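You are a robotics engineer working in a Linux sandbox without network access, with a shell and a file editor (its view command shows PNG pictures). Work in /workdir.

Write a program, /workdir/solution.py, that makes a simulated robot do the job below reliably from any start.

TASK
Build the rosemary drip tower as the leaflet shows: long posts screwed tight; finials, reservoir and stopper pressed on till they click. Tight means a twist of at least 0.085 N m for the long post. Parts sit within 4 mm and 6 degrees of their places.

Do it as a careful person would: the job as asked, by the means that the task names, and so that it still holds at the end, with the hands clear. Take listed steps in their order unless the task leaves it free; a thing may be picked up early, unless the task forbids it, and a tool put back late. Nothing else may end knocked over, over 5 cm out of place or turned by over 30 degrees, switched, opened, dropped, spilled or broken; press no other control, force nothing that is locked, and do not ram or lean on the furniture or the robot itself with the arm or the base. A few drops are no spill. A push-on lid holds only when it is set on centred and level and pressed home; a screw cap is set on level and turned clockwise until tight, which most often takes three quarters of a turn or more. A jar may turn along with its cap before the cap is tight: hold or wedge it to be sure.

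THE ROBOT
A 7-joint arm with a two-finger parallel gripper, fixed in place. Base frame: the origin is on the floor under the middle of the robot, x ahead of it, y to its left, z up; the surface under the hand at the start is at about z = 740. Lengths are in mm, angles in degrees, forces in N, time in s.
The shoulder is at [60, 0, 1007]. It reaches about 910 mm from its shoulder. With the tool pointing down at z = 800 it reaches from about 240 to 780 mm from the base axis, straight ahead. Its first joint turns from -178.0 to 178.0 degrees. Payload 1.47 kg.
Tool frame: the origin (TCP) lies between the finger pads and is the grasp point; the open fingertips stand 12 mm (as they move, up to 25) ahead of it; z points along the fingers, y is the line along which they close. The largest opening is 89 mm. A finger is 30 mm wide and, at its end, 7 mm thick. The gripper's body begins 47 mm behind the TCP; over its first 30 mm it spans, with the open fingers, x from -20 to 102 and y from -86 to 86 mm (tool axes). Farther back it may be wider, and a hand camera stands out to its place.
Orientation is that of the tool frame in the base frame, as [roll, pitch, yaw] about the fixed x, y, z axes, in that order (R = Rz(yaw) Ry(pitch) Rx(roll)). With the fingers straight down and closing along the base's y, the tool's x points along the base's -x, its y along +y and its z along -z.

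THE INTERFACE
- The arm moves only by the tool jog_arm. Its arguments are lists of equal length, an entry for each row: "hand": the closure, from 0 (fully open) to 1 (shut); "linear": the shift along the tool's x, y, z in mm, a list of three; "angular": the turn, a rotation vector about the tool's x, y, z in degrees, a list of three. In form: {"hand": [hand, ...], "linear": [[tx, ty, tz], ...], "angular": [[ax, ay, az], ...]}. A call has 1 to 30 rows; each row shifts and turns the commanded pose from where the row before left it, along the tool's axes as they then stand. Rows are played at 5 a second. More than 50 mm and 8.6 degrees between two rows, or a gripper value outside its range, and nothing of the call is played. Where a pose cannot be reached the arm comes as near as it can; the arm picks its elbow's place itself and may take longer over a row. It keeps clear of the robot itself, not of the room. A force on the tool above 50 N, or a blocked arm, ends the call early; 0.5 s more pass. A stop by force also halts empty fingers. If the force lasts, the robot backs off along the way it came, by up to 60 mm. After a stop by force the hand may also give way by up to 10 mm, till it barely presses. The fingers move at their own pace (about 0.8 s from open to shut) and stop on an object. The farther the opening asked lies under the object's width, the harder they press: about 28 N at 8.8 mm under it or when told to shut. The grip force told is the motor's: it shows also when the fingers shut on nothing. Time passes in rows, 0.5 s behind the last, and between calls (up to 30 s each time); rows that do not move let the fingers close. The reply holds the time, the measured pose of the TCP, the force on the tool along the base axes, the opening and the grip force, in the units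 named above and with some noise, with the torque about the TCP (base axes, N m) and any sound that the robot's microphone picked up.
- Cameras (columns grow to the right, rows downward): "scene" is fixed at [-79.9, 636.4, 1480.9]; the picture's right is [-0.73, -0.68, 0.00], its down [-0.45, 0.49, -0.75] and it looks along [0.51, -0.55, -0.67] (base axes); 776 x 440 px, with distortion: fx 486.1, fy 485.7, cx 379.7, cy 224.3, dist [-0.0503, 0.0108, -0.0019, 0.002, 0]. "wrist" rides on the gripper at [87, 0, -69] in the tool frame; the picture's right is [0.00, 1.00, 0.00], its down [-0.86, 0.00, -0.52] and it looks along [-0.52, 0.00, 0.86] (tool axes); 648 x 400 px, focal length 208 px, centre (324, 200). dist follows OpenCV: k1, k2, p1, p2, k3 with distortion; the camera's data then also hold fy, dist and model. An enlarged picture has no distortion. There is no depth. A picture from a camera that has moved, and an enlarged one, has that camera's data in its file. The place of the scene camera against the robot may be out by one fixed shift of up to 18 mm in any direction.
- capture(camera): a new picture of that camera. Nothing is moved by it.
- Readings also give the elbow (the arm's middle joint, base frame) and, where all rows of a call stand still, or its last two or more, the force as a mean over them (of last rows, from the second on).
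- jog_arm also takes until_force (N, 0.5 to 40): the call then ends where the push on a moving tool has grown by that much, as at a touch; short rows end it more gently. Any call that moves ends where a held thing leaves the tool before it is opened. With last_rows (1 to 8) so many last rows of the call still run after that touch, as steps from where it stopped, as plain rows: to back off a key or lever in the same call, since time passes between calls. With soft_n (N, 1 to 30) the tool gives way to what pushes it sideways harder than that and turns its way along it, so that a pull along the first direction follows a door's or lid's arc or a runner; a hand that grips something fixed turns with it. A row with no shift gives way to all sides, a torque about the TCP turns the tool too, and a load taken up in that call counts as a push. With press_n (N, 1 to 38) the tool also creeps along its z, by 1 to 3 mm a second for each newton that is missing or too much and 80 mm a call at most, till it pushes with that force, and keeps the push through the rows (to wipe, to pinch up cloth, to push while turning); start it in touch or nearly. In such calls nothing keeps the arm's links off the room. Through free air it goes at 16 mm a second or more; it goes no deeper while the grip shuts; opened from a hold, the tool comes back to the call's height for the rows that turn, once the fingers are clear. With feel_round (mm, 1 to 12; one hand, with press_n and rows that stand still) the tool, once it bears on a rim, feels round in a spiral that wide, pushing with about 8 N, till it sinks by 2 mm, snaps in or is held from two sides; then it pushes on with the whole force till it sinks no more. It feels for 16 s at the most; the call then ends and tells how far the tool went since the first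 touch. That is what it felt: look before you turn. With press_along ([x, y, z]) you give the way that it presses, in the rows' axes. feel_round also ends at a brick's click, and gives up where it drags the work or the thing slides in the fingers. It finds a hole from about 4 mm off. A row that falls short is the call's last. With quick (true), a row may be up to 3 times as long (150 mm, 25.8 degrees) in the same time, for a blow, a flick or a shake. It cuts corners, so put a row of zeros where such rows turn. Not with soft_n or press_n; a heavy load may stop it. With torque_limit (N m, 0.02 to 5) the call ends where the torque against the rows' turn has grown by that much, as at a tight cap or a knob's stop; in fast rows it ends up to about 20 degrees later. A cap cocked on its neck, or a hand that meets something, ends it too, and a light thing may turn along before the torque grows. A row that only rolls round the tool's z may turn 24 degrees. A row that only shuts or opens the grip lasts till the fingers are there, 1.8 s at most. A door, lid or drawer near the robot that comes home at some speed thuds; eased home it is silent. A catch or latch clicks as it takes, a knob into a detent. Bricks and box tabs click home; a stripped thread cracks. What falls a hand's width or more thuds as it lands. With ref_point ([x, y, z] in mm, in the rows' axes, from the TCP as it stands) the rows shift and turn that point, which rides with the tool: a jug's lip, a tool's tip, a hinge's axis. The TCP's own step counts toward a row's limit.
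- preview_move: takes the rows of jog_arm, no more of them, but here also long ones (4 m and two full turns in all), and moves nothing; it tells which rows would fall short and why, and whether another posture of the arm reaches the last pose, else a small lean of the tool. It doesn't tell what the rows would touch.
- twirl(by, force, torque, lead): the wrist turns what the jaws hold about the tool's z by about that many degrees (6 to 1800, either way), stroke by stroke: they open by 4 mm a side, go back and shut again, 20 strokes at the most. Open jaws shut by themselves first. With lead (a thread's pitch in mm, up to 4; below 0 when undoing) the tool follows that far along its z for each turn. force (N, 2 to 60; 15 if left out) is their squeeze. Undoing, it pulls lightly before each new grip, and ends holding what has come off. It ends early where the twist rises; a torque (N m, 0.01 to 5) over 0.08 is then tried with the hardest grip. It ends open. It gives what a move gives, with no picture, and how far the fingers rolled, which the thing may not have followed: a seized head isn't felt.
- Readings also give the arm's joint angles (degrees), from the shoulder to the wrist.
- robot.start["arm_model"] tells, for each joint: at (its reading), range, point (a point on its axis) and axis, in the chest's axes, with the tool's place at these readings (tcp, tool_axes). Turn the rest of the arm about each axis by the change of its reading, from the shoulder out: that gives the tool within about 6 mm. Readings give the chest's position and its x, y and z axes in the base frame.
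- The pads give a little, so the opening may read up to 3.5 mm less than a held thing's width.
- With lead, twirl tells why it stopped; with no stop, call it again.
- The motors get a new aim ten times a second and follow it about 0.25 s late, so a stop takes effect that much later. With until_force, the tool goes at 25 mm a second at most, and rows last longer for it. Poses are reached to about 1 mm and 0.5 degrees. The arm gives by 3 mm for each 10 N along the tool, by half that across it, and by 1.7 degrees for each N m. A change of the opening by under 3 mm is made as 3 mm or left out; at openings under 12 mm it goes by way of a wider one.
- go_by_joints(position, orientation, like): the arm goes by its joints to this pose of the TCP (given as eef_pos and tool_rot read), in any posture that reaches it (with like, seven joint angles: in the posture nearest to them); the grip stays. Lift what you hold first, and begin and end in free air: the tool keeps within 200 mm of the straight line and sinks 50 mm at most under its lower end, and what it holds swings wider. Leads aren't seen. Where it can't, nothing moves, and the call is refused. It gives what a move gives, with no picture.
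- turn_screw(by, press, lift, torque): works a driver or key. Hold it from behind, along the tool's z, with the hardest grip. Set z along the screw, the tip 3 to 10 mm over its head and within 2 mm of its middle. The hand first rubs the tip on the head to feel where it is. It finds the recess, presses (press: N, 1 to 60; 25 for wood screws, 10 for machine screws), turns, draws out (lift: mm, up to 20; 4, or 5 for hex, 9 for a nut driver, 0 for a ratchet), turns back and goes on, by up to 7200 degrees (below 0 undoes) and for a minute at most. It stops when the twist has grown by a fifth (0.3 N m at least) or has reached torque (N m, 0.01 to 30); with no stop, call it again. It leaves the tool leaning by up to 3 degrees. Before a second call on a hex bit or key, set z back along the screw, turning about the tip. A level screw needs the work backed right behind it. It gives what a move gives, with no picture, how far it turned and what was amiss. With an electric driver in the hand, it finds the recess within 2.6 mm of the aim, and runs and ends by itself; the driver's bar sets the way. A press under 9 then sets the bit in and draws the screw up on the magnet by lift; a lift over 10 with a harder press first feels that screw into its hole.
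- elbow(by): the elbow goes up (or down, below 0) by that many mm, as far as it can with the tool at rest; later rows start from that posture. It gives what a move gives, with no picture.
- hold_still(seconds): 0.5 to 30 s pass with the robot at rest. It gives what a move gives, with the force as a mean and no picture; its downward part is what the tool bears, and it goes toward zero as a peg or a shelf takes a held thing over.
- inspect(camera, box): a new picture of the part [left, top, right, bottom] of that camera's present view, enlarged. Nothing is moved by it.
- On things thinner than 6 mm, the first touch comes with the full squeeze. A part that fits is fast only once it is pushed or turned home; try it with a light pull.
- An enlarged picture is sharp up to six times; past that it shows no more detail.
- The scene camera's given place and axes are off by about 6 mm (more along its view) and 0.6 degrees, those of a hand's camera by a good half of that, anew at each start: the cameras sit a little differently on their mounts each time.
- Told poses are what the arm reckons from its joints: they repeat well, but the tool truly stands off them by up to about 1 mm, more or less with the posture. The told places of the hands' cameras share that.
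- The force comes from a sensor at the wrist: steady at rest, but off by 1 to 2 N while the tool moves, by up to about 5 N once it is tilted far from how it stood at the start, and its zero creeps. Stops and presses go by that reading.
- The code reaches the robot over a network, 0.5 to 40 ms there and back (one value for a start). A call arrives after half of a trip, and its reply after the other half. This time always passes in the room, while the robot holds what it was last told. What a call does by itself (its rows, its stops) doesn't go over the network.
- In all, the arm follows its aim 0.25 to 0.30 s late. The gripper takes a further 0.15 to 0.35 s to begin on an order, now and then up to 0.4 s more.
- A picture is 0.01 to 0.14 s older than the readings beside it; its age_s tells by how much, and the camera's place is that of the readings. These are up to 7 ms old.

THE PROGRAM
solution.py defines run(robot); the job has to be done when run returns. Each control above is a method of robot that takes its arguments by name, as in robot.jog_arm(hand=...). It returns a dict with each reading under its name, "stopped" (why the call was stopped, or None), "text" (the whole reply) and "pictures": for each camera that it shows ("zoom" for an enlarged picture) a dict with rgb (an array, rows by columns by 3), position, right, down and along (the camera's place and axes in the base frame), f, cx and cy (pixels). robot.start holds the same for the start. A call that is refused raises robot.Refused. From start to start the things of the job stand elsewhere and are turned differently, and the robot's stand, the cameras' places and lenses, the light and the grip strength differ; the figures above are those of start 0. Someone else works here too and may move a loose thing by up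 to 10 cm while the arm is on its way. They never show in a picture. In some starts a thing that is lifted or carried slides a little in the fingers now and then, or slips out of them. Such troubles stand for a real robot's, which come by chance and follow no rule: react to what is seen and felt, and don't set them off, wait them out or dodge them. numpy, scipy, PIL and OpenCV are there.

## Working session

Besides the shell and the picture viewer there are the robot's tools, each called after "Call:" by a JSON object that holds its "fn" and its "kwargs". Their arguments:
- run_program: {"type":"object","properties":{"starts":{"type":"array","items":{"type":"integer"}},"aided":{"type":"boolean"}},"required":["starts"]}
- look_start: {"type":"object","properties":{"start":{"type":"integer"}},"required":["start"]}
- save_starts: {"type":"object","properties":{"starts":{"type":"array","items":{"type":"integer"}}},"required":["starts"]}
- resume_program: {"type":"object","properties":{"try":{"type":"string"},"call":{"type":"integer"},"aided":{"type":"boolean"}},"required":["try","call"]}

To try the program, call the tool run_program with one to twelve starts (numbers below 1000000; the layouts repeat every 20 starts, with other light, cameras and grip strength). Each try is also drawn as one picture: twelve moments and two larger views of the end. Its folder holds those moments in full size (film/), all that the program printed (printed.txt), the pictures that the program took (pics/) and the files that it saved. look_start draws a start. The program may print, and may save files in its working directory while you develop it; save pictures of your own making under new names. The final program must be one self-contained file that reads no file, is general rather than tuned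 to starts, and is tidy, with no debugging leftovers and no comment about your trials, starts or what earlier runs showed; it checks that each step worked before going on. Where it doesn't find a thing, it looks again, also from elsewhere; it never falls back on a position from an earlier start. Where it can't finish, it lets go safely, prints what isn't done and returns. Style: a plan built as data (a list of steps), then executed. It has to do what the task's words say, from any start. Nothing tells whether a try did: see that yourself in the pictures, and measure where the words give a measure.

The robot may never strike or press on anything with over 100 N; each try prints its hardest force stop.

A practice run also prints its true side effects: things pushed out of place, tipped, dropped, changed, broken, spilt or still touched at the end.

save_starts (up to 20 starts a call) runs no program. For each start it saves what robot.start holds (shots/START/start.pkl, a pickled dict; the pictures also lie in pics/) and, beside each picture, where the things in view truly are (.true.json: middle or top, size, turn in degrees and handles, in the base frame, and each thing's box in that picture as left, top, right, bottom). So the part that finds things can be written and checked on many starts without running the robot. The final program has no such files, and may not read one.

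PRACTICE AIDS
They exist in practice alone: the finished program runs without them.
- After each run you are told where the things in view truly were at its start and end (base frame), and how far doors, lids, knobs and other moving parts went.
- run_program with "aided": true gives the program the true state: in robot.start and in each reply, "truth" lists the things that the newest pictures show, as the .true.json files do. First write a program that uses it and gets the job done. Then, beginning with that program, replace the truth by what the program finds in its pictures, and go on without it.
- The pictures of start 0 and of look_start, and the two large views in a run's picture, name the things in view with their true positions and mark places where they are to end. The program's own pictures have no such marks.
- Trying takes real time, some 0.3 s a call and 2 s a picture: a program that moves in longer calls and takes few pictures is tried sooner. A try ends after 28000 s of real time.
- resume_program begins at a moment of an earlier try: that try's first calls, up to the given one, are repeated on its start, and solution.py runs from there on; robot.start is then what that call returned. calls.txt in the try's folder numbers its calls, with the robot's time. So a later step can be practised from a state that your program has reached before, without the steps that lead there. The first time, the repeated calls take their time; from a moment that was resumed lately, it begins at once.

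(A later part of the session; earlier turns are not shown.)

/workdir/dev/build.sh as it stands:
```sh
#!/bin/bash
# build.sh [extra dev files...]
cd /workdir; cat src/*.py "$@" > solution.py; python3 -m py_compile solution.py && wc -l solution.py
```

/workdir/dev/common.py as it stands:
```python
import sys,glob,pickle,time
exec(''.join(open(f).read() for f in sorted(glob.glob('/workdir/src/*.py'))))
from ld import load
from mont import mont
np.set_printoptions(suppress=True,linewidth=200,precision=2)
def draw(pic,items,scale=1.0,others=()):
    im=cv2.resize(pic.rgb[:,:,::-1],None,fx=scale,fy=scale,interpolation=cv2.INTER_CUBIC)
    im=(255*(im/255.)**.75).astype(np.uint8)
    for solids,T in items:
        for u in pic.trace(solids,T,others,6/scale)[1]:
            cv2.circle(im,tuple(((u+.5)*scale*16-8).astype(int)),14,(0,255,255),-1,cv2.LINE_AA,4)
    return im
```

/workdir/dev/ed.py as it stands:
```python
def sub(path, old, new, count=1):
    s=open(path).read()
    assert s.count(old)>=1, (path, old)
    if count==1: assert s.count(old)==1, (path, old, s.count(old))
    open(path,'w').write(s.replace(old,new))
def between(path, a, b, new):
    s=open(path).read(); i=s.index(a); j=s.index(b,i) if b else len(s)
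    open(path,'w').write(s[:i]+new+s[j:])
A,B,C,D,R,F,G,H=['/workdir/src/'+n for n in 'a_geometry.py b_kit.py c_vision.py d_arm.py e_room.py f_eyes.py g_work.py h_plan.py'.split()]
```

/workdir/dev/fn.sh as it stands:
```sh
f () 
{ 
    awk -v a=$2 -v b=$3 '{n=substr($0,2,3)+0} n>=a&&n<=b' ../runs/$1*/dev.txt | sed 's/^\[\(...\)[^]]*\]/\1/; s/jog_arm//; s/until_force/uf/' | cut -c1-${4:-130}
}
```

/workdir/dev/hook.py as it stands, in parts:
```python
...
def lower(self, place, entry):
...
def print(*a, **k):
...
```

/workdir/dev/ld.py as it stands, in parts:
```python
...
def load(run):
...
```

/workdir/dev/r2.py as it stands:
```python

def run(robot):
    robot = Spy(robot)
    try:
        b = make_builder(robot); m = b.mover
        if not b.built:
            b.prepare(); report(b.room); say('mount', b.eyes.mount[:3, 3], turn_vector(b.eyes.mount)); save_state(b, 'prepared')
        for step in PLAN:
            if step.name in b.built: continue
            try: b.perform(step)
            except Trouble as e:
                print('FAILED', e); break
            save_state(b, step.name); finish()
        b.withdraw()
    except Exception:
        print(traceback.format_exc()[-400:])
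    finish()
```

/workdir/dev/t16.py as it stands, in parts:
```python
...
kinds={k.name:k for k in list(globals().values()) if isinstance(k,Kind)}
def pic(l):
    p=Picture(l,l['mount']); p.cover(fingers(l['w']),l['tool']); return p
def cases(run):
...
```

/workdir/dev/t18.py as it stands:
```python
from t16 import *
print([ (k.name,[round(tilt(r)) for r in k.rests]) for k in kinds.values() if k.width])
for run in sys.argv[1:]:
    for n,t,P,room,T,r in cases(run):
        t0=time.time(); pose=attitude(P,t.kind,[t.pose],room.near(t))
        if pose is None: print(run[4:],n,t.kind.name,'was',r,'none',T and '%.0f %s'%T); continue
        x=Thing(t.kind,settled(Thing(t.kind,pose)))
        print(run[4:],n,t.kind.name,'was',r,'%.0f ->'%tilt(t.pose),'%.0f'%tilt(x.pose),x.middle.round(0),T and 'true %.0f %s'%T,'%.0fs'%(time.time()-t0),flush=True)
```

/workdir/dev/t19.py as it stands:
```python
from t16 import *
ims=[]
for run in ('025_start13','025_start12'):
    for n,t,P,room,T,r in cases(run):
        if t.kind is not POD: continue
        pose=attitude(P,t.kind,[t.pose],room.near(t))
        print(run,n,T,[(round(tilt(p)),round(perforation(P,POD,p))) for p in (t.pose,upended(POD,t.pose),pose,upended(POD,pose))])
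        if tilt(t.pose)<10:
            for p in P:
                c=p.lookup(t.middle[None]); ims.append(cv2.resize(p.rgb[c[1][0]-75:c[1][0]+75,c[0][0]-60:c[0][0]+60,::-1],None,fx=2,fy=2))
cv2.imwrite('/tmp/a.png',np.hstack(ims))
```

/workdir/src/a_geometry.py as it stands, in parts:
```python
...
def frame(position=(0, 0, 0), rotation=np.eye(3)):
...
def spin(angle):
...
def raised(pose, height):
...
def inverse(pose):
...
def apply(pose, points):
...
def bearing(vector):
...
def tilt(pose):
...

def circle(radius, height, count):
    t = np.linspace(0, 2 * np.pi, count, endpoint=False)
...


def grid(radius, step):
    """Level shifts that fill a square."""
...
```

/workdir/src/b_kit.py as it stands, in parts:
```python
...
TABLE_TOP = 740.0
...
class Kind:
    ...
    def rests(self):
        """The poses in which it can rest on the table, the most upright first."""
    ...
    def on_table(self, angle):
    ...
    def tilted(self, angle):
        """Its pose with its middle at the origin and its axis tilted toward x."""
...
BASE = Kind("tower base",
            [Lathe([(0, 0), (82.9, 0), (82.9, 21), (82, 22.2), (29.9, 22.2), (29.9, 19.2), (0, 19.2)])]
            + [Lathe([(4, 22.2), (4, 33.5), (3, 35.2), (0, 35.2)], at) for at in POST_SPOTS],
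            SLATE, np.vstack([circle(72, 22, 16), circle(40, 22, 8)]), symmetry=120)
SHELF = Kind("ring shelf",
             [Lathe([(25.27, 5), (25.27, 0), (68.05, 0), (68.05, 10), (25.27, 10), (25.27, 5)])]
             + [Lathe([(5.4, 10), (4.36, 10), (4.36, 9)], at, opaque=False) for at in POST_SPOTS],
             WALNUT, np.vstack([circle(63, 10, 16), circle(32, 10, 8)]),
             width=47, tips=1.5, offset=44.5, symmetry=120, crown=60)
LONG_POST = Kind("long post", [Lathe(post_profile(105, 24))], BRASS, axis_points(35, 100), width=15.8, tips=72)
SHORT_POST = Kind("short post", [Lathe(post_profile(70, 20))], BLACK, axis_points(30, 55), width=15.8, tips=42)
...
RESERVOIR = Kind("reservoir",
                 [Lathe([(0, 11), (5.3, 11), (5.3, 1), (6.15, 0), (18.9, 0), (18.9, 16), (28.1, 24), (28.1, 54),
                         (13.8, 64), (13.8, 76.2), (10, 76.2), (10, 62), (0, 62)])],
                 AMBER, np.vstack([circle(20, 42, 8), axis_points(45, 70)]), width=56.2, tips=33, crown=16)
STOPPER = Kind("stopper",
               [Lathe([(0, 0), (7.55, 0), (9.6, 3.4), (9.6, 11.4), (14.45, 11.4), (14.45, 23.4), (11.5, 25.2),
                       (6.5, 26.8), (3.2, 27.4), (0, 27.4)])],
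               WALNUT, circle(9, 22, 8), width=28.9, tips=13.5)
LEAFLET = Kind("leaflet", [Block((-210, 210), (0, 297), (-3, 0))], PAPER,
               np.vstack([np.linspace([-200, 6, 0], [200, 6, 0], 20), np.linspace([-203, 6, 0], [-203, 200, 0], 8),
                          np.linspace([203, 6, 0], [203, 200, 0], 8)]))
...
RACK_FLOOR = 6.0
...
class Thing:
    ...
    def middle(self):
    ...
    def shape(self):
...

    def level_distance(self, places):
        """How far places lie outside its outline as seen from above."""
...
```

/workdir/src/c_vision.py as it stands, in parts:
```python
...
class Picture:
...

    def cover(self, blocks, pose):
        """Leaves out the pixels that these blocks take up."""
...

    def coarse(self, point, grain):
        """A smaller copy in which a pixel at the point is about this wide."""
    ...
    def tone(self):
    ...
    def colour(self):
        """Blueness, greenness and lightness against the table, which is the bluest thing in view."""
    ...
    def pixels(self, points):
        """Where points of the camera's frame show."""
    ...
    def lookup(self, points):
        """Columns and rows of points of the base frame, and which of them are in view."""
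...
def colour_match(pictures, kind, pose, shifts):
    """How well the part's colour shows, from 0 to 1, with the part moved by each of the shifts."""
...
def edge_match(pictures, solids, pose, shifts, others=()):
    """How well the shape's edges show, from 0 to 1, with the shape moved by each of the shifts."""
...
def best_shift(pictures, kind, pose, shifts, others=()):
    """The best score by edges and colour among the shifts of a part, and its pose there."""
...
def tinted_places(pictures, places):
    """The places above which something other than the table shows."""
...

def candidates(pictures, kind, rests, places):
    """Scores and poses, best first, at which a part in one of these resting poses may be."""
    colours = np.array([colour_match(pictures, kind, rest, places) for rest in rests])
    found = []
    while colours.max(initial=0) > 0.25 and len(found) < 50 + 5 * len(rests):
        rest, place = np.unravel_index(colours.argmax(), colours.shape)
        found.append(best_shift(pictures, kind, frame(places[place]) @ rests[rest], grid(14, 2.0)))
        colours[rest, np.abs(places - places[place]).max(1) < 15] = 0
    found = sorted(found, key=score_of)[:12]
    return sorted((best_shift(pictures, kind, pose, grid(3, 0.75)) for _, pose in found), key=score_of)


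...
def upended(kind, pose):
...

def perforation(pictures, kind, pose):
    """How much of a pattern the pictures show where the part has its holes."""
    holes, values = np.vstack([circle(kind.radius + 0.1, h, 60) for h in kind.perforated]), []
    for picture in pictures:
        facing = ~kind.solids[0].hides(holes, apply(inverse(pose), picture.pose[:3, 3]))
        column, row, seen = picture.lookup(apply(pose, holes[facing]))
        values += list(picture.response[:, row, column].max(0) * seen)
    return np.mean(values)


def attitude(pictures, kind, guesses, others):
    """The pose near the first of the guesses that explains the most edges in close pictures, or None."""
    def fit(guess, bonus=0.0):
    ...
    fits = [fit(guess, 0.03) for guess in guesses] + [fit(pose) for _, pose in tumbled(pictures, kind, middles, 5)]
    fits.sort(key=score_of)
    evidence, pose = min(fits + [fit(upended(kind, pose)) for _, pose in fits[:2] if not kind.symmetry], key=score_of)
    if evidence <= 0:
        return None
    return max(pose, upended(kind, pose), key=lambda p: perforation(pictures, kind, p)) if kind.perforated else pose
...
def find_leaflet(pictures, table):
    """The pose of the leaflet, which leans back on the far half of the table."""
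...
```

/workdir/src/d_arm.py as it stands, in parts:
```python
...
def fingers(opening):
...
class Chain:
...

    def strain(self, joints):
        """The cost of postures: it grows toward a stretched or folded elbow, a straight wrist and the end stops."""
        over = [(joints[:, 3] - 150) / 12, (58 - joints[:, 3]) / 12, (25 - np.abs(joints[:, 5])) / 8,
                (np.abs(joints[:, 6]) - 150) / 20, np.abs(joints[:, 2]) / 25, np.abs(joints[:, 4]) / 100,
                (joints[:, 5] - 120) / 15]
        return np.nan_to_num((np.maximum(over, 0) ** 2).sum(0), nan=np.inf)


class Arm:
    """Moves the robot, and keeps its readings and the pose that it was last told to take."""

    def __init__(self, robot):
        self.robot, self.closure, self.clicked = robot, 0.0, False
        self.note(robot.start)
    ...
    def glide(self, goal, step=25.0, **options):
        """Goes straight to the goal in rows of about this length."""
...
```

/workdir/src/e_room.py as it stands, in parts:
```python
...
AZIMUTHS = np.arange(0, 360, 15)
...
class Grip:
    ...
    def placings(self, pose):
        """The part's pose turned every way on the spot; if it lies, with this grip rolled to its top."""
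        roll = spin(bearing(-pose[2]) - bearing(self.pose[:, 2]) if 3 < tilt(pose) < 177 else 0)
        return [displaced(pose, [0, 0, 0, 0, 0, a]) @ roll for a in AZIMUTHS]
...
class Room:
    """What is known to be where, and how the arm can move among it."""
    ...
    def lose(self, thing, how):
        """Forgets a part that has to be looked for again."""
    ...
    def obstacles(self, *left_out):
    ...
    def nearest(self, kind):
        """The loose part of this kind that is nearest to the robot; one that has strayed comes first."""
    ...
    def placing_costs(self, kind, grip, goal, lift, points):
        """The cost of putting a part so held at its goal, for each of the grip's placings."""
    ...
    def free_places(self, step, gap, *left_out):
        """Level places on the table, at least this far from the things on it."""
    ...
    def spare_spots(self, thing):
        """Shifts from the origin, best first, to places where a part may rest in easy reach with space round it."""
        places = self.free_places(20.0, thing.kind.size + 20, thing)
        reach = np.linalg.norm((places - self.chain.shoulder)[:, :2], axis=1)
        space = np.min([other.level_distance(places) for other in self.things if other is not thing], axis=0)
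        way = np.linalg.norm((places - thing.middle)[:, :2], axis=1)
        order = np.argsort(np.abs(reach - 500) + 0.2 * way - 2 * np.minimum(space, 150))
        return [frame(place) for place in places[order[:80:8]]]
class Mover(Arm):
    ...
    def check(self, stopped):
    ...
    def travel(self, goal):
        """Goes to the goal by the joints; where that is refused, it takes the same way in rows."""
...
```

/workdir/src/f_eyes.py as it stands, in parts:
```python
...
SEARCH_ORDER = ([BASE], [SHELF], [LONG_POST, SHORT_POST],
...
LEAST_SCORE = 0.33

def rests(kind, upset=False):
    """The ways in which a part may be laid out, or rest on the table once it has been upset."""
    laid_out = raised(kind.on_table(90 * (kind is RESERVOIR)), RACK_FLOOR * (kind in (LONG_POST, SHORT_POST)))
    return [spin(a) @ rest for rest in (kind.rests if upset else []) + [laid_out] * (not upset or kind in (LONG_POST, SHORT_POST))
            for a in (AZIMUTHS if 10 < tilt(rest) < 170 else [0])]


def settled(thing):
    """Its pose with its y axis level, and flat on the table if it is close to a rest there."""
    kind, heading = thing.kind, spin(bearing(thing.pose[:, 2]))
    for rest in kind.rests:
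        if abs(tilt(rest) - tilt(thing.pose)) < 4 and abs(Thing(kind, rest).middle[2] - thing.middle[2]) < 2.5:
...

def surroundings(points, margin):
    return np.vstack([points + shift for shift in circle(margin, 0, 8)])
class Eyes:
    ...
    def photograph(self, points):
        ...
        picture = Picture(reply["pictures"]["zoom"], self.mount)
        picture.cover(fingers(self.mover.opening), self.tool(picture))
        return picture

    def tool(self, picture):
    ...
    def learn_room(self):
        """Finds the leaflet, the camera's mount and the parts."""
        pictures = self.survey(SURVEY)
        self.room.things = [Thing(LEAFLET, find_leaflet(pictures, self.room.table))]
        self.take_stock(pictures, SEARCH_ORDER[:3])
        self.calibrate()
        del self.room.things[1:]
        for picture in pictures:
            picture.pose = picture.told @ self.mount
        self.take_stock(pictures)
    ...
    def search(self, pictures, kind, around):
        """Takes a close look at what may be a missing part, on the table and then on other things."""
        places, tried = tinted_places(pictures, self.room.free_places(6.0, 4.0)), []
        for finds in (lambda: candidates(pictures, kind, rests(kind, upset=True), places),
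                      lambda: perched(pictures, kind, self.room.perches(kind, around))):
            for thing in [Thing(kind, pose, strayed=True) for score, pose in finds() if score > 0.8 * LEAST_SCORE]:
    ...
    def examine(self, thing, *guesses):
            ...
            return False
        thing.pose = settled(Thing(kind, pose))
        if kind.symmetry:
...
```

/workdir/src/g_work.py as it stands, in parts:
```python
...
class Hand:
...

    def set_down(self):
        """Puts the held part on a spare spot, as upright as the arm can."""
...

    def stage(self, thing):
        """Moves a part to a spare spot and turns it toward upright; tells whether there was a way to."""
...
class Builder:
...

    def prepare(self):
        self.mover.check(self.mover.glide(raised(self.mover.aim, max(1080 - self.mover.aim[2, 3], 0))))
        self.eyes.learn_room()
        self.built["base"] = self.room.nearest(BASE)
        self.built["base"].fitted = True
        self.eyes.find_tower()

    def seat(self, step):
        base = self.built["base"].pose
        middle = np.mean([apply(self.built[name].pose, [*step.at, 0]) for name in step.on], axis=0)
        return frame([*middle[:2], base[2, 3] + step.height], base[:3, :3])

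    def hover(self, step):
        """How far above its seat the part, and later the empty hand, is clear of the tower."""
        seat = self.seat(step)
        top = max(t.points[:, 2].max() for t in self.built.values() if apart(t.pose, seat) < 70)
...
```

View /tmp/a.png

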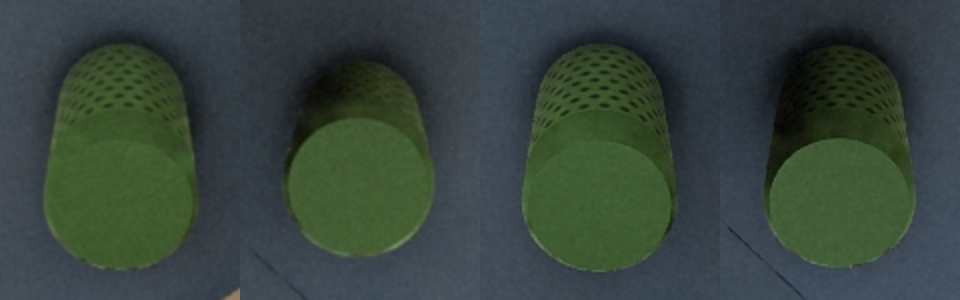

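```bash
cd /workdir/dev; cat > e1.py <<'E'
from ed import *
between(C,"def perforation(","def attitude(",'''def perforation(pictures, kind, pose):
    """How much of a pattern the pictures show where the part has its holes."""
    total = 0.0
    for picture in pictures:
        facing = spin(bearing(apply(inverse(pose), picture.pose[:3, 3])))
        holes = np.array([circle(kind.radius, h, 90)[np.arange(-11, 12)] for h in kind.perforated])
        column, row, seen = picture.lookup(apply(pose @ facing, holes))
        total += np.median(np.abs(np.diff(picture.tone[row, column, 1])) * seen[:, 1:])
    return total


''')
sub(C,'''    evidence, pose = min(fits + [fit(upended(kind, pose)) for _, pose in fits[:2] if not kind.symmetry], key=score_of)
''','''    for _, pose in fits[:2]:
        fits += [fit(p) for p in [pose] + [upended(kind, pose)] * (not kind.symmetry)]
    evidence, pose = min(fits, key=score_of)
''')
E
python3 e1.py; sed -i 's/round(perforation(P,POD,p))/round(float(perforation(P,POD,p)),2)/' t19.py; python3 t19.py; python3 t18.py 025_start11 | tail -4
cat > t20.py <<'E'
# offline: logged searches
from t16 import *
for run in sys.argv[1:]:
    L=load(run); by={l['n']:l for l in L}
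    for l in L:
        if 'search' not in l: continue
        name,around,ns,table,things=l['search']; kind=kinds[name]
        room=Room(None,table); room.things=[Thing(kinds[k],p,f) for k,p,f in things]
        P=[pic(by[n]) for n in ns]; t0=time.time()
        places=tinted_places(P,room.free_places(6.0,4.0))
        c=candidates(P,kind,rests(kind,upset=True),places)
        out=[]
        for s,p in c:
            t=Thing(kind,p)
            if s>0.8*LEAST_SCORE and all(np.linalg.norm(t.middle-m)>10 for m,_ in out):
                gap=min(o.level_distance(t.points).min() for o in room.things)
                out.append((t.middle,'%.2f(%d,%d) t%d gap%d'%(s,*t.middle[:2],tilt(p),gap)))
        print(run[4:],l['n'],name,len(P),'%.0fs'%(time.time()-t0),'; '.join(o for _,o in out[:5]),flush=True)
E
(timeout 550 python3 t20.py 025_start10 025_start13 025_start11 > /tmp/o1 & timeout 550 python3 t20.py 025_start12 > /tmp/o2; wait); cat /tmp/o1 /tmp/o2
```

```text
025_start13 260 (np.float64(0.5485834680999286), 90) [(90, 0.98), (90, 0.28), (90, 0.87), (90, 0.27)]
025_start13 284 (np.float64(0.43994207144558545), 0) [(0, 0.49), (180, 0.33), (0, 0.5), (180, 0.32)]
025_start12 223 (np.float64(1.1262098776638487), 90) [(90, 1.04), (90, 0.21), (90, 1.06), (90, 0.21)]
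025_start12 272 (np.float64(1.1884562187010148), 0) [(0, 0.72), (180, 0.42), (0, 0.79), (180, 0.43)]
start11 74 drip dish was False 180 -> 9 [-89. 589. 749.] true 1 0 5s
start11 100 drip dish was True 180 -> 0 [-90. 589. 748.] true 1 0 4s
start11 118 drip dish was True 180 -> 0 [-90. 589. 748.] true 3 0 5s
start11 159 drip dish was True 180 -> 0 [-37. 581. 748.] true 4 0 4s
start10 70 drip dish 3 2s 0.80(-84,623) t180 gap157; 0.29(-70,615) t89 gap158
start10 104 stopper 3 2s 0.52(692,-110) t59 gap166
start10 179 steel filter 3 2s 0.65(91,612) t180 gap80; 0.31(275,425) t0 gap-21
start10 251 spreader lid 3 1s 0.81(257,488) t0 gap15; 0.50(7,561) t89 gap0; 0.44(2,556) t0 gap-13; 0.40(258,486) t89 gap14
start10 283 drip dish 3 2s 0.80(-84,639) t180 gap98; 0.27(-71,631) t89 gap95; 0.27(-124,675) t89 gap152
start13 70 short post 3 1s 0.53(246,561) t0 gap-35; 0.47(439,325) t89 gap5; 0.47(218,588) t89 gap-37; 0.46(227,581) t89 gap-38; 0.45(257,549) t0 gap-33
start13 129 infusion cup 3 2s 0.63(81,702) t180 gap68; 0.34(97,708) t82 gap71; 0.30(87,713) t82 gap68; 0.30(237,611) t82 gap-53
start13 166 infusion cup 3 2s 0.49(-114,623) t82 gap158; 0.31(241,587) t82 gap-53
start13 220 finial 3 1s 0.68(-28,496) t0 gap87
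start13 256 rosemary pod 3 1s 0.57(660,71) t89 gap13
start13 308 drip valve 3 2s 0.76(502,478) t0 gap37
start11 70 drip dish 3 2s 0.82(-90,589) t180 gap126
start11 95 drip dish 10 3s 0.78(-90,588) t180 gap126; 0.40(-81,584) t89 gap126; 0.36(-71,580) t89 gap119
start11 114 drip dish 3 2s 0.83(-90,589) t180 gap126
start11 155 drip dish 3 2s 0.76(-36,580) t180 gap75; 0.34(226,676) t89 gap-52; 0.31(195,703) t89 gap-14; 0.30(186,694) t89 gap-7
start12 70 stopper 3 2s 0.34(536,265) t59 gap-17; 0.33(483,254) t59 gap-17; 0.31(514,254) t59 gap-17; 0.30(527,258) t59 gap-16; 0.29(554,264) t59 gap-5
start12 114 stopper 10 6s 0.36(585,781) t59 gap53; 0.28(0,678) t59 gap-22; 0.28(13,683) t59 gap-10; 0.28(447,274) t89 gap-14; 0.28(-4,697) t59 gap-23
start12 137 stopper 9 5s 0.32(-8,667) t59 gap-24; 0.30(0,677) t59 gap-22; 0.29(-2,690) t58 gap-24; 0.27(-13,704) t89 gap-19; 0.27(733,213) t89 gap-13
start12 184 spreader lid 3 1s 0.80(444,21) t0 gap18; 0.41(447,17) t89 gap27
start12 219 rosemary pod 3 1s 0.54(628,130) t89 gap-1; 0.38(632,111) t0 gap1
start12 296 infusion cup 3 2s 0.30(164,697) t82 gap-53; 0.30(197,684) t82 gap-53; 0.29(139,717) t82 gap-27; 0.29(179,706) t82 gap-53; 0.29(18,655) t82 gap-8
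start12 348 stopper 3 2s 0.33(536,265) t59 gap-17; 0.33(483,254) t59 gap-17; 0.32(521,255) t59 gap-15; 0.30(556,269) t59 gap-7; 0.30(500,252) t59 gap-17
start12 392 stopper 10 6s 0.36(586,779) t59 gap53; 0.30(3,692) t58 gap-18; 0.29(-1,678) t59 gap-24; 0.28(447,274) t89 gap-14; 0.27(-1,709) t89 gap-10
start12 418 stopper 9 4s 0.30(-6,666) t59 gap-22; 0.29(-2,694) t58 gap-22; 0.27(10,685) t89 gap-10
```

```bash
cd /workdir/dev; cat > t21.py <<'E'
from t16 import *
L=load('025_start12'); by={l['n']:l for l in L}
P=[pic(by[n]) for n in (186,188)]
def ray(p,u,v,z):
    d=p.pose[:3,:3]@np.r_[(np.array([u,v])-p.centre)/p.f,1]; return p.pose[:3,3]+d*(z-p.pose[2,3])/d[2]
m=ray(P[0],400/.7,55/.7,754); print(m, ray(P[1],(538-454)/.7,(507-280)/.7,754))
g=frame(m*[1,1,0])@STOPPER.rests[-1]
pose=attitude(P,STOPPER,[g],()); t=Thing(STOPPER,pose); print(t.middle,tilt(pose))
ims=[]
for l in L:
    if 'search' in l and l['n'] in (70,114,137):
        Q=[pic(by[n]) for n in l['search'][2]]
        print(l['n'],[bool(q.lookup(t.middle[None])[2][0]) for q in Q],'colour',colour_match(Q,STOPPER,pose,np.zeros((1,3))),'edge',edge_match(Q,STOPPER.solids,pose,grid(3,1)).max())
        for q in Q:
            c,r,s=q.lookup(apply(pose,STOPPER.patch))
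            if s.all(): print('  ',q.colour[r,c].mean(0))
        room=Room(None,l['search'][3]); room.things=[Thing(kinds[k],p,f) for k,p,f in l['search'][4]]
        pl=tinted_places(Q,room.free_places(6.0,4.0)); print('near places',(np.linalg.norm((pl-t.middle)[:,:2],axis=1)<6).sum(),len(pl))
E
python3 t21.py
```

```text
[532.09  76.25 754.  ] [531.13  72.91 754.  ]
[533.28  77.43 751.65] 179.58033321821813
70 [True, True, True] colour [0.51] edge 0.7036480212507686
   [-0.96  0.03 -0.29]
   [-1.01  0.04 -0.21]
   [-0.95 -0.01 -0.83]
near places 3 767
114 [True, True, True, False, False, False, False, False, False, False] colour [0.5] edge 0.7609477133102976
   [-0.98  0.04 -0.25]
   [-1.02  0.05 -0.22]
   [-1.02  0.03 -0.63]
near places 3 4591
137 [False, True, True, False, True, True, False, False, False] colour [0.53] edge 0.7667985817551392
   [-1.02  0.01 -0.58]
   [-1.01  0.06 -0.11]
   [-0.97  0.02 -0.37]
   [-1.01  0.01 -0.54]
near places 3 3380
```

```bash
cd /workdir/dev; cat > e1.py <<'E'
from ed import *
between(C,"    def cover(self, blocks, pose):","    def coarse(",'''    def without(self, bodies):
        """A copy that leaves out the pixels taken up by these bodies, each given by its points."""
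        other = copy(self)
        other.open = self.open.copy()
        for points in bodies:
            outline = cv2.convexHull(self.pixels(apply(inverse(self.pose), points)).astype(np.int32))
            cv2.fillConvexPoly(other.open, outline, 0)
        return other

''')
sub(F,'''        picture.cover(fingers(self.mover.opening), self.tool(picture))
        return picture
''','''        return picture.without(apply(self.tool(picture), block.corners) for block in fingers(self.mover.opening))
''')
sub(F,'''        places, tried = tinted_places(pictures, self.room.free_places(6.0, 4.0)), []
        for finds in (lambda: candidates(pictures, kind, rests(kind, upset=True), places),
''','''        unexplained = [picture.without(thing.points for thing in self.room.things) for picture in pictures]
        places, tried = tinted_places(unexplained, self.room.free_places(6.0, 4.0)), []
        for finds in (lambda: candidates(unexplained, kind, rests(kind, upset=True), places),
''')
between(F,"def settled(thing):","def surroundings(","")
sub(F,"thing.pose = settled(Thing(kind, pose))","thing.pose = Thing(kind, pose).settled(4, 2.5)")
sub(B,'''    def level_distance(self, places):''','''    def settled(self, degrees, mm):
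        """Its pose with its y axis level, and flat on the table if it is this close to a rest there."""
        kind, heading, angle = self.kind, spin(bearing(self.pose[:, 2])), tilt(self.pose)
        for rest in kind.rests:
            if abs(tilt(rest) - angle) < degrees and abs(Thing(kind, rest).middle[2] - self.middle[2]) < mm:
                return frame(self.middle * [1, 1, 0]) @ heading @ rest
        return frame(self.middle) @ heading @ kind.tilted(angle * (angle > 3))

    def level_distance(self, places):''')
sub(C,'''    fits.sort(key=score_of)
    for _, pose in fits[:2]:
        fits += [fit(p) for p in [pose] + [upended(kind, pose)] * (not kind.symmetry)]
''','''    for _, pose in sorted(fits, key=score_of)[:2]:
        fits += [fit(Thing(kind, p).settled(15, 6)) for p in [pose] + [upended(kind, pose)] * (not kind.symmetry)]
''')
E
python3 e1.py; sed -i "s/p=Picture(l,l\['mount'\]); p.cover(fingers(l\['w'\]),l\['tool'\]); return p/return Picture(l,l['mount']).without(apply(l['tool'],b.corners) for b in fingers(l['w']))/" t16.py; sed -i 's/settled(Thing(t.kind,pose))/Thing(t.kind,pose).settled(4,2.5)/' t18.py; sed -i 's/P=\[pic(by\[n\]) for n in ns\]/P=[pic(by[n]).without(t.points for t in room.things) for n in ns]/' t20.py
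(timeout 550 python3 t20.py 025_start10 025_start13 025_start11 > /tmp/o1 & timeout 550 python3 t20.py 025_start12 > /tmp/o2; python3 t18.py 025_start11 | tail -4 >> /tmp/o2; wait); cat /tmp/o1 /tmp/o2 | cut -c1-130
```

```text
start10 70 drip dish 3 2s 0.80(-84,623) t180 gap157; 0.29(-70,615) t89 gap158
start10 104 stopper 3 2s 0.52(692,-110) t59 gap166
start10 179 steel filter 3 2s 0.65(91,612) t180 gap79
start10 251 spreader lid 3 1s 0.81(257,488) t0 gap15; 0.40(258,486) t89 gap15
start10 283 drip dish 3 2s 0.80(-84,639) t180 gap98; 0.27(-71,631) t89 gap95; 0.27(-124,675) t89 gap152
start13 70 short post 3 1s 0.47(440,324) t89 gap6; 0.35(419,317) t89 gap-5; 0.34(456,338) t89 gap9
start13 129 infusion cup 3 2s 0.63(81,702) t180 gap68; 0.34(97,708) t82 gap71; 0.30(87,713) t82 gap68
start13 166 infusion cup 3 2s 0.49(-114,623) t82 gap158; 0.27(-168,707) t82 gap239
start13 220 finial 3 1s 0.68(-28,496) t0 gap87
start13 256 rosemary pod 3 1s 0.57(660,71) t89 gap13; 0.38(660,55) t0 gap27
start13 308 drip valve 3 2s 0.76(501,478) t0 gap38
start11 70 drip dish 3 2s 0.82(-90,589) t180 gap126
start11 95 drip dish 10 2s 0.78(-90,588) t180 gap126; 0.40(-81,584) t89 gap126; 0.36(-71,580) t89 gap119
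start11 114 drip dish 3 2s 0.83(-90,589) t180 gap126
start11 155 drip dish 3 2s 0.76(-36,580) t180 gap75; 0.28(-57,588) t89 gap101
start12 70 stopper 3 2s 0.27(800,12) t89 gap80
start12 114 stopper 10 3s 0.27(826,34) t89 gap80
start12 137 stopper 9 3s 0.39(532,78) t59 gap60
start12 184 spreader lid 3 1s 0.80(444,21) t0 gap18; 0.42(447,17) t89 gap27
start12 219 rosemary pod 3 1s 0.55(628,131) t89 gap-1; 0.41(642,126) t89 gap-26; 0.39(632,111) t0 gap1
start12 296 infusion cup 3 2s 0.50(19,649) t82 gap-3; 0.33(8,656) t82 gap-19
start12 348 stopper 3 2s 0.29(524,78) t89 gap59
start12 392 stopper 10 3s 
start12 418 stopper 9 2s 0.29(522,81) t89 gap58
start11 74 drip dish was False 180 -> 0 [-90. 589. 748.] true 1 0 5s
start11 100 drip dish was True 180 -> 0 [-90. 589. 748.] true 1 0 5s
start11 118 drip dish was True 180 -> 0 [-90. 589. 748.] true 3 0 5s
start11 159 drip dish was True 180 -> 0 [-37. 581. 748.] true 4 0 4s
```

```bash
cd /workdir/dev; cat >> t21.py <<'E'
l=by[70]; room=Room(None,l['search'][3]); room.things=[Thing(kinds[k],p,f) for k,p,f in l['search'][4]]
print([(x.kind.name,x.middle.round()) for x in room.things if np.linalg.norm((x.middle-t.middle)[:2])<130])
Q0=[pic(by[n]) for n in l['search'][2]]; Q=[q.without(x.points for x in room.things) for q in Q0]
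g=frame(t.middle*[1,1,0])@STOPPER.rests[-1]
print(best_shift(Q0,STOPPER,g,grid(14,2.))[0],best_shift(Q,STOPPER,g,grid(14,2.))[0])
pl=tinted_places(Q,room.free_places(6.0,4.0)); print('near places',(np.linalg.norm((pl-t.middle)[:,:2],axis=1)<6).sum(),len(pl))
print(colour_match(Q,STOPPER,STOPPER.rests[-1],pl).max())
ims=[cv2.resize(draw(q,[(STOPPER.solids,g)])*(.4+.6*q.open[...,None]),None,fx=.5,fy=.5).astype(np.uint8) for q in Q]
z=[]
for p in P:
    c=p.lookup(t.middle[None]); im=draw(p,[(STOPPER.solids,pose)],2); im=np.pad(im,((200,200),(200,200),(0,0))); z.append(im[c[1][0]*2+50:c[1][0]*2+350,c[0][0]*2-43:c[0][0]*2+443])
cv2.imwrite('/tmp/a.png',np.vstack([np.hstack(ims),np.hstack(z)]))
E
python3 t21.py | tail -4
```

```text
   [-1.01  0.06 -0.11]
   [-0.97  0.02 -0.37]
   [-1.01  0.01 -0.54]
near places 3 3380Traceback (most recent call last):
  File "/workdir/dev/t21.py", line 20, in <module>
    print([(x.kind.name,x.middle.round()) for x in room.things if np.linalg.norm((x.middle-t.middle)[:2])<130])
                                                                                  ^^^^^^^^
  File "<string>", line 400, in middle
  File "<string>", line 65, in apply
ValueError: setting an array element with a sequence. The requested array has an inhomogeneous shape after 1 dimensions. The detected shape was (3,) + inhomogeneous part.
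```

View /tmp/a.png

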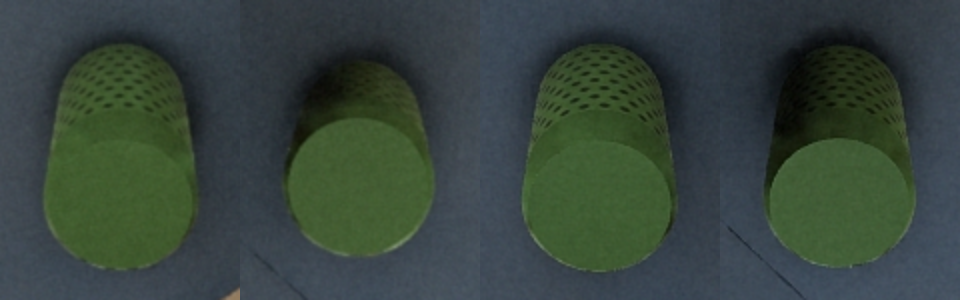

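```bash
cd /workdir/dev; sed -i 's/for x in room.things if np.linalg.norm((x.middle/for x in room.things if x.kind.width and np.linalg.norm((x.middle/' t21.py; python3 t21.py | tail -4
```

```text
[('rosemary pod', array([440.,  80., 769.]))]
0.5034034365153874 0.5034034365153874
near places 3 467
0.7516719637915465
```

```bash
cd /workdir/dev; cat > e1.py <<'E'
from ed import *
between(C,"def candidates(","    found = sorted(found, key=score_of)[:12]",'''def candidates(pictures, kind, rests, places):
    """Scores and poses, best first, at which a part in one of these resting poses may be."""
    found = []
    for rest in rests:
        colours = colour_match(pictures, kind, rest, places)
        for _ in range(7 if lies(rest) else 55):
            if colours.max(initial=0) > 0.25:
                place = places[colours.argmax()]
                found.append(best_shift(pictures, kind, frame(place) @ rest, grid(14, 2.0)))
                colours[np.abs(places - place).max(1) < 15] = 0
''')
sub(A,'''def circle(radius''','''def lies(pose):
    return 3 < tilt(pose) < 177


def circle(radius''')
sub(R,"if 3 < tilt(pose) < 177 else 0)","if lies(pose) else 0)")
between(F,"def rests(kind","def surroundings(",'''def rests(kind, upset=False):
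    """The ways in which a part may be laid out and, if it may have been upset, rest on the table."""
    poses = list(kind.rests) if upset else []
    if kind in (LONG_POST, SHORT_POST):
        poses.append(raised(kind.on_table(0), RACK_FLOOR))
    elif not upset:
        poses.append(kind.on_table(90 if kind is RESERVOIR else 0))
    return [spin(a) @ pose for pose in poses for a in (AZIMUTHS if lies(pose) else [0])]


''')
E
python3 e1.py; (timeout 550 python3 t20.py 025_start10 025_start13 > /tmp/o1 & timeout 550 python3 t20.py 025_start12 > /tmp/o2; wait); cat /tmp/o1 /tmp/o2 | cut -c1-90; . ./fn.sh; f 025_start11 160 178 175 | grep -v fit
```

```text
start10 70 drip dish 3 3s 0.80(-84,623) t180 gap157
start10 104 stopper 3 3s 0.52(692,-110) t59 gap166
start10 179 steel filter 3 3s 0.66(91,611) t180 gap79
start10 251 spreader lid 3 2s 0.81(257,488) t0 gap15
start10 283 drip dish 3 3s 0.80(-84,639) t180 gap98
start13 70 short post 3 2s 0.47(440,324) t89 gap6; 0.35(419,317) t89 gap-5; 0.34(456,338) 
start13 129 infusion cup 3 3s 0.64(80,702) t180 gap68; 0.34(97,708) t82 gap71
start13 166 infusion cup 3 3s 0.27(-168,707) t82 gap239
start13 220 finial 3 1s 0.68(-28,496) t0 gap87
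start13 256 rosemary pod 3 1s 0.57(660,71) t89 gap13; 0.38(660,55) t0 gap27
start13 308 drip valve 3 2s 0.76(501,478) t0 gap38
start12 70 stopper 3 3s 0.52(534,78) t180 gap63; 0.27(800,12) t89 gap80
start12 114 stopper 10 4s 0.55(532,78) t180 gap61; 0.27(621,655) t0 gap3; 0.27(826,34) t89
start12 137 stopper 9 3s 0.55(531,77) t180 gap61
start12 184 spreader lid 3 2s 0.80(444,21) t0 gap18; 0.42(447,17) t89 gap27
start12 219 rosemary pod 3 1s 0.55(628,131) t89 gap-1; 0.41(642,126) t89 gap-26; 0.39(632,
start12 296 infusion cup 3 3s 0.50(19,649) t82 gap-3; 0.33(8,656) t82 gap-19
start12 348 stopper 3 3s 0.52(524,81) t180 gap61
start12 392 stopper 10 4s 0.53(522,81) t180 gap60; 0.30(918,115) t89 gap129; 0.27(976,185)
start12 418 stopper 9 3s 0.58(523,80) t180 gap60
160    1  [-54.3, 574.8, 871.1] F [0.1, -0.1, 0.4] w 72.0   
161   go_by_joints 0  [-35.8, 573.3, 848.2] F [0.7, -0.3, 0.0] w 72.0   [ 99  31   2 139   4 -51  -2]
162   go_by_joints 0  [-35.6, 573.2, 807.5] F [0.7, -0.3, 0.1] w 72.0   [ 98  39   2 136   3 -56  -2]
164    1  [-35.8, 573.8, 791.8] F [0.7, -0.3, 0.0] w 72.0   
165    5 {'uf': 8} [-35.7, 573.7, 768.0] F [0.8, -0.2, -0.1] w 72.0   
166    1  [-35.7, 573.6, 768.0] F [0.6, -0.1, 0.0] w 58.0   
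167    3  [-35.2, 574.0, 806.1] F [0.6, -0.1, -0.9] w 58.0   
169   go_by_joints 0  [-34.9, 574.0, 902.2] F [0.6, 0.0, -1.3] w 58.0   [ 97  21   4 142   5 -42  -4]
169 REFUSED go_by_joints it found no way there; nothing moved
170    1  [-35.2, 574.4, 902.0] F [0.9, -0.4, -1.4] w 58.0   
171    30  [-125.8, 646.1, 833.0] F [0.2, -0.5, -1.2] w 58.0   
172    30  [-103.8, 621.9, 868.1] F [0.1, -0.3, -1.8] w 58.0   
173    9  [-97.1, 613.7, 881.0] F [0.2, -0.3, -1.2] w 58.0 stopped in row 6: the arm was blocked (arm near the robot's body); the comm {'stops so far': 1} 
173 TROUBLE the arm was stopped: stopped in row 6: the arm was blocked (arm near the robot's body); the commanded pose is now the measured one
174    2  [-97.1, 613.6, 880.7] F [0.3, -0.3, -1.6] w 58.0  {'stops so far': 1} 
175    2 {'uf': 25} [-97.6, 612.6, 900.5] F [0.6, -0.6, -1.8] w 58.0  {'stops so far': 1} 
176 REFUSED go_by_joints it found no way there; nothing moved
177    1  [-97.1, 613.2, 900.7] F [0.3, -0.4, -1.7] w 58.0  {'stops so far': 1} 
178    7  [-94.7, 610.1, 890.6] F [0.1, -0.5, -1.8] w 58.0 stopped in row 3: the arm was blocked (arm near the robot's body); the comm {'stops so far': 2} 
178 TROUBLE ed(goal @ grip.pose, lift))
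```

```bash
cd /workdir/dev; sed -i 's/range(7 if lies(rest) else 55)/range(20 if lies(rest) else 55)/' ../src/c_vision.py; python3 t20.py 025_start13 | sed -n 3p | cut -c1-100; python3 - <<'E'
import pickle,re
T=pickle.load(open('/workdir/runs/025_start11/texts.pkl','rb'))
for n,name,kw,text in T:
    if n in (169,171,172,173,178):
        print(n,re.findall(r'(?:joint angles|elbow|tool_rot): \[.*?\]',text))
import glob,collections
C=collections.Counter()
for f in glob.glob('/workdir/runs/02[3-5]*/dev.txt'):
    for l in open(f):
        if 'REFUSED' in l: C[f.split('/')[-2],l.split('REFUSED')[1][:50].strip()]+=1
print(C)
E
```

```text
start13 166 infusion cup 3 6s 0.49(-114,623) t82 gap158; 0.27(-168,707) t82 gap239
169 ['tool_rot: [-179.9, -60.0, 97.9]', 'joint angles: [96.9, 20.8, 4.5, 141.7, 5.1, -42.5, -3.5]', 'elbow: [38.1, 150.9, 1262.0]']
171 ['tool_rot: [164.4, -20.7, 138.7]', 'joint angles: [107.1, 34.0, -1.1, 103.0, -6.5, 17.6, -23.8]', 'elbow: [0.2, 197.9, 1221.0]']
172 ['tool_rot: [173.2, 19.7, 159.7]', 'joint angles: [108.9, 47.3, 4.3, 64.5, -22.8, 77.7, -42.0]', 'elbow: [-25.1, 235.8, 1167.0]']
173 ['tool_rot: [175.6, 24.1, 162.1]', 'joint angles: [107.9, 48.9, 7.8, 60.0, -26.8, 85.4, -43.8]', 'elbow: [-25.0, 240.0, 1160.0]']
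178 ['tool_rot: [176.5, 25.1, 162.5]', 'joint angles: [108.1, 49.0, 7.9, 58.4, -26.9, 88.1, -44.7]', 'elbow: [-26.2, 239.9, 1160.0]']
Counter({('023_start0', 'go_by_joints it found no way there; nothing moved'): 20, ('025_start11', 'go_by_joints it found no way there; nothing moved'): 5, ('025_start13', 'go_by_joints it found no way there; nothing moved'): 4, ('025_start12', 'go_by_joints it found no way there; nothing moved'): 3, ('024_start2', 'go_by_joints it found no way there; nothing moved'): 3, ('024_start9', 'go_by_joints it found no way there; nothing moved'): 2, ('024_start0', 'go_by_joints it found no way there; nothing moved'): 2, ('025_start10', 'go_by_joints it found no way there; nothing moved'): 1, ('023_start6', 'go_by_joints it found no way there; nothing moved'): 1, ('023_start5', 'go_by_joints it found no way there; nothing moved'): 1, ('023_start4', 'go_by_joints it found no way there; nothing moved'): 1})
```

```bash
cd /workdir; ls runs/025_start11 runs/025_start11/film | head -30; cat runs/025_start11/pics/000_scene.json | head -c 400; python3 - <<'E'
import cv2,glob,numpy as np
F=sorted(glob.glob('/workdir/runs/025_start11/film/*'))
a=cv2.imread(F[-1]); print(a.shape); b=cv2.imread('/workdir/runs/025_start11/pics/000_scene.png')
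a=cv2.resize(a,None,fx=440/a.shape[0],fy=440/a.shape[0]); cv2.imwrite('/tmp/a.png',cv2.resize(np.hstack([a,b]),None,fx=.8,fy=.8))
E
```

```text
runs/025_start11:
calls.txt
dev.txt
film
film.png
log.pkl
pics
printed.txt
solution.py
states.pkl
texts.pkl

runs/025_start11/film:
00_0s.png
01_16s.png
02_42s.png
03_78s.png
04_96s.png
05_113s.png
06_161s.png
07_192s.png
08_227s.png
09_269s.png
10_302s.png
11_345s.png
{"position": [-343.5, 536.2, 1589.3], "right": [-0.1271, -0.9919, 0.0], "down": [-0.7401, 0.0948, -0.6658], "along": [0.6604, -0.0846, -0.7461], "f": 519.9, "cx": 379.7, "cy": 224.3, "fy": 519.5, "dist": [-0.0503, 0.0108, -0.0019, 0.002, 0], "model": "radial", "age_s": 0.045}(400, 640, 3)
```

View /tmp/a.png

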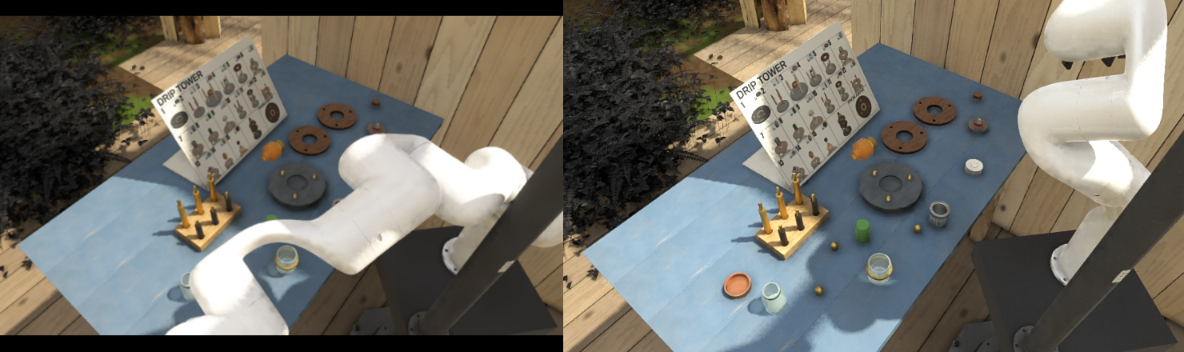

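```bash
cd /workdir/dev; python3 - <<'E'
import pickle,re,glob
for f in sorted(glob.glob('/workdir/runs/02[3-5]*/dev.txt')):
    try: T={n:(name,kw,text) for n,name,kw,text in pickle.load(open(f.replace('dev.txt','texts.pkl'),'rb'))}
    except Exception: continue
    def J(n):
        while n not in T or 'joint angles' not in T[n][2]: n-=1
        return [round(float(x)) for x in re.search(r'joint angles: \[(.*?)\]',T[n][2])[1].split(',')], [round(float(x)) for x in re.search(r'eef_pos: \[(.*?)\]',T[n][2])[1].split(',')]
    seen=0
    for l in open(f):
        if 'REFUSED' in l:
            n=int(l[1:4]); seen+=1
            if seen>3: break
            m=n+2
            while m+1 in T and T[m][0]=='jog_arm' and len(T[m][1]['hand'])==30: m+=1
            print(f.split('/')[-2][1:].replace('_start','/'),n,*J(n),'->',*J(m))
E
```

```text
23/0 4 [-50, -20, 0, 122, 0, 61, 0] [345, -342, 1087] -> [-21, -50, -5, 142, -5, 71, 5] [326, -144, 1088]
23/0 178 [-51, -20, 0, 122, 0, 61, 0] [346, -342, 1088] -> [-20, -50, -5, 142, -6, 71, 5] [326, -145, 1088]
23/0 203 [-20, -62, 0, 145, 0, 80, 0] [287, -83, 1096] -> [-21, -51, -18, 140, -18, 73, 17] [263, -233, 1088]
23/4 602 [-37, -26, -1, 162, 44, 60, 107] [338, -61, 880] -> [-40, 22, -10, 160, -6, -67, 4] [389, -352, 879]
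23/5 529 [-44, -29, 0, 165, 49, 66, 92] [321, -46, 881] -> [-44, 48, 12, 71, 27, 105, -140] [537, -176, 881]
23/6 492 [82, -19, 2, 158, -47, 66, -89] [230, 232, 881] -> [106, 53, -7, 62, -25, 112, 145] [74, 505, 881]
24/0 4 [-50, -20, 0, 123, 0, 60, 0] [345, -342, 1088] -> [-21, -49, -5, 142, -5, 71, 5] [326, -145, 1088]
24/0 520 [-55, -16, 3, 142, 144, 12, -147] [348, -395, 998] -> [-79, 31, 17, 156, -15, -66, -11] [348, -395, 848]
24/2 168 [101, 9, 4, 106, -19, 61, 82] [-17, 535, 978] -> [101, 54, 14, 56, -36, 90, -21] [-31, 630, 870]
24/2 177 [101, 54, 14, 56, -36, 90, -21] [-31, 630, 868] -> [101, 52, 14, 54, -36, 92, -22] [-30, 629, 893]
24/2 495 [15, -10, 0, 149, 59, 41, 91] [419, 190, 880] -> [-5, 12, -1, 159, -7, -45, 1] [549, -24, 880]
24/9 441 [78, 45, 4, 45, -17, 58, -155] [234, 764, 1095] -> [71, 25, -28, 65, 10, 128, -1] [306, 346, 1097]
24/9 498 [7, 31, 1, 83, 17, 96, 28] [529, 142, 920] -> [23, 2, -4, 159, 5, -36, -2] [533, 145, 920]
25/10 211 [104, 12, -1, 151, 22, -24, -32] [17, 500, 842] -> [80, -9, 11, 148, -31, 0, 11] [17, 500, 954]
25/11 128 [96, 22, 5, 138, -8, -40, 1] [-87, 582, 902] -> [107, 53, 12, 51, -32, 98, -46] [-87, 598, 902]
25/11 132 [107, 53, 12, 51, -32, 98, -46] [-87, 598, 902] -> [106, 54, 13, 58, -33, 91, -43] [-88, 598, 850]
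25/11 141 [106, 55, 13, 56, -33, 92, -43] [-88, 599, 851] -> [107, 53, 13, 53, -33, 96, -45] [-88, 598, 880]
25/12 249 [-5, 20, 0, 52, -1, 123, -5] [519, -44, 1184] -> [0, -43, 6, 148, 91, -3, -86] [489, -45, 1185]
25/12 254 [0, -43, 6, 148, 91, -3, -86] [489, -45, 1185] -> [-24, 44, 14, 144, -12, -80, -11] [588, -55, 845]
25/12 325 [84, 50, 1, 52, 23, 89, 28] [22, 647, 918] -> [106, 13, -2, 149, 17, -42, -5] [-3, 540, 918]
25/13 87 [55, -9, -1, 163, 39, -22, -23] [393, 288, 908] -> [57, 48, -8, 62, -22, 105, -39] [473, 345, 908]
25/13 123 [98, -2, 5, 108, 0, 59, 0] [-61, 518, 1060] -> [105, 33, 12, 57, -15, 94, -69] [-130, 578, 1063]
25/13 160 [101, 8, 5, 97, -1, 61, 1] [-90, 560, 1060] -> [105, 36, 16, 52, -18, 92, -93] [-154, 596, 1063]
```

```bash
cd /workdir/dev; python3 - <<'E'
import json,glob,numpy as np
for s in range(20):
    f=glob.glob(f'/workdir/shots/{s}/pics/*scene*.true.json')[0]; J=json.load(open(f))
    J=J if isinstance(J,list) else J.get('things',J)
    b=[np.degrees(np.arctan2(x['centre'][1],x['centre'][0]-60)) for x in J]
    print(s,'%.0f..%.0f'%(min(b),max(b)),end='; ')
E
cat > e1.py <<'E'
from ed import *
between(D,"    def strain(self, joints):","class Arm:",'''    def strain(self, joints):
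        """The cost of postures.

        It grows toward a stretched or folded elbow, a straight wrist, the end stops and the mast behind the robot.
        """
        size = np.abs(joints)
        over = [(size[:, 0] - 92) / 7, (-42 - joints[:, 1]) / 12, size[:, 2] / 25,
                (joints[:, 3] - 150) / 12, (58 - joints[:, 3]) / 12, size[:, 4] / 100,
                (25 - size[:, 5]) / 8, (joints[:, 5] - 120) / 15, (size[:, 6] - 150) / 20]
        return np.nan_to_num((np.maximum(over, 0) ** 2).sum(0), nan=np.inf)


''')
sub(R,'''        reach = np.linalg.norm((places - self.chain.shoulder)[:, :2], axis=1)
''','''        offsets = (places - self.chain.shoulder)[:, :2]
        awkward = np.abs(np.linalg.norm(offsets, axis=1) - 500) + 12 * np.maximum(np.abs(bearing(offsets.T)) - 70, 0)
''')
sub(R,"order = np.argsort(np.abs(reach - 500) + 0.2 * way - 2 * np.minimum(space, 150))","order = np.argsort(awkward + 0.2 * way - 2 * np.minimum(space, 150))")
between(G,"    def set_down(self):","    def stage(",'''    def put_at(self, goal):
        """Puts the held part on the table in this pose."""
        mover, load = self.mover, self.mover.load
        lift = replace(mover.grip, pose=inverse(load.pose)).lift(Thing(load.kind, goal))
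        mover.travel(raised(goal @ inverse(load.pose), lift))
        self.eyes.locate_load()
        place = goal @ inverse(load.pose)
        mover.check(mover.glide(raised(place, lift - 3)))
        self.lower(raised(place, -20), 24)
        self.let_go(lift).pose = goal if tilt(goal) > load.kind.rights + 1 else frame([*goal[:2, 3], TABLE_TOP])

    def set_down(self):
        """Puts the held part on a spare spot, as upright as the arm can; failing that, on what is under it."""
        mover, load, kind = self.mover, self.mover.load, self.mover.load.kind
        self.eyes.locate_load()
        for stance, spot in product(kind.stances, self.room.spare_spots(Thing(kind, mover.pose @ load.pose))):
            grip = replace(mover.grip, pose=inverse(load.pose))
            costs = self.room.placing_costs(kind, grip, raised(spot @ stance, 2), 0, self.room.obstacles())
            try:
                if np.isfinite(costs).any():
                    return self.put_at(grip.placings(spot @ stance)[costs.argmin()])
            except Trouble:
                if not mover.holding:
                    raise
        mover.glide(raised(mover.aim, TABLE_TOP - mover.aim[2, 3]), 5, until_force=TOUCH)
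        self.room.lose(self.let_go(60), "had to be put down where it was")

''')
between(G,"    def prepare(self):","    def seat(self",'''    def prepare(self):
        """Finds the parts and the base of the tower."""
        for tries_left in (2, 1, 0):
            try:
                self.mover.check(self.mover.glide(raised(self.mover.aim, max(1080 - self.mover.aim[2, 3], 0))))
                self.eyes.learn_room()
                self.built["base"] = self.room.nearest(BASE)
                self.built["base"].fitted = True
                return self.eyes.find_tower()
            except Trouble as trouble:
                if not tries_left:
                    raise
                print(f"looking again: {trouble}")

''')
sub(F,'''        pictures = self.survey(SURVEY)
        self.room.things = [Thing(LEAFLET, find_leaflet(pictures, self.room.table))]
        self.take_stock(pictures, SEARCH_ORDER[:3])
''','''        pictures = self.survey(SURVEY)
        self.room.things = [Thing(LEAFLET, find_leaflet(pictures, self.room.table))]
        self.take_stock(pictures, SEARCH_ORDER[:3])
        if self.missing(BASE) or self.missing(SHELF):
            pictures += self.survey(SECOND_SURVEY)
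            self.take_stock(pictures, SEARCH_ORDER[:3])
''')
E
python3 e1.py; ./build.sh dev/hook.py dev/r2.py
```

```text
0 -43..57; 1 0..75; 2 13..100; 3 11..94; 4 -57..41; 5 -41..62; 6 10..90; 7 9..86; 8 3..72; 9 2..96; 10 9..84; 11 10..90; 12 12..97; 13 9..97; 14 13..101; 15 2..97; 16 7..91; 17 3..87; 18 2..93; 19 6..88; 2047 solution.py
```

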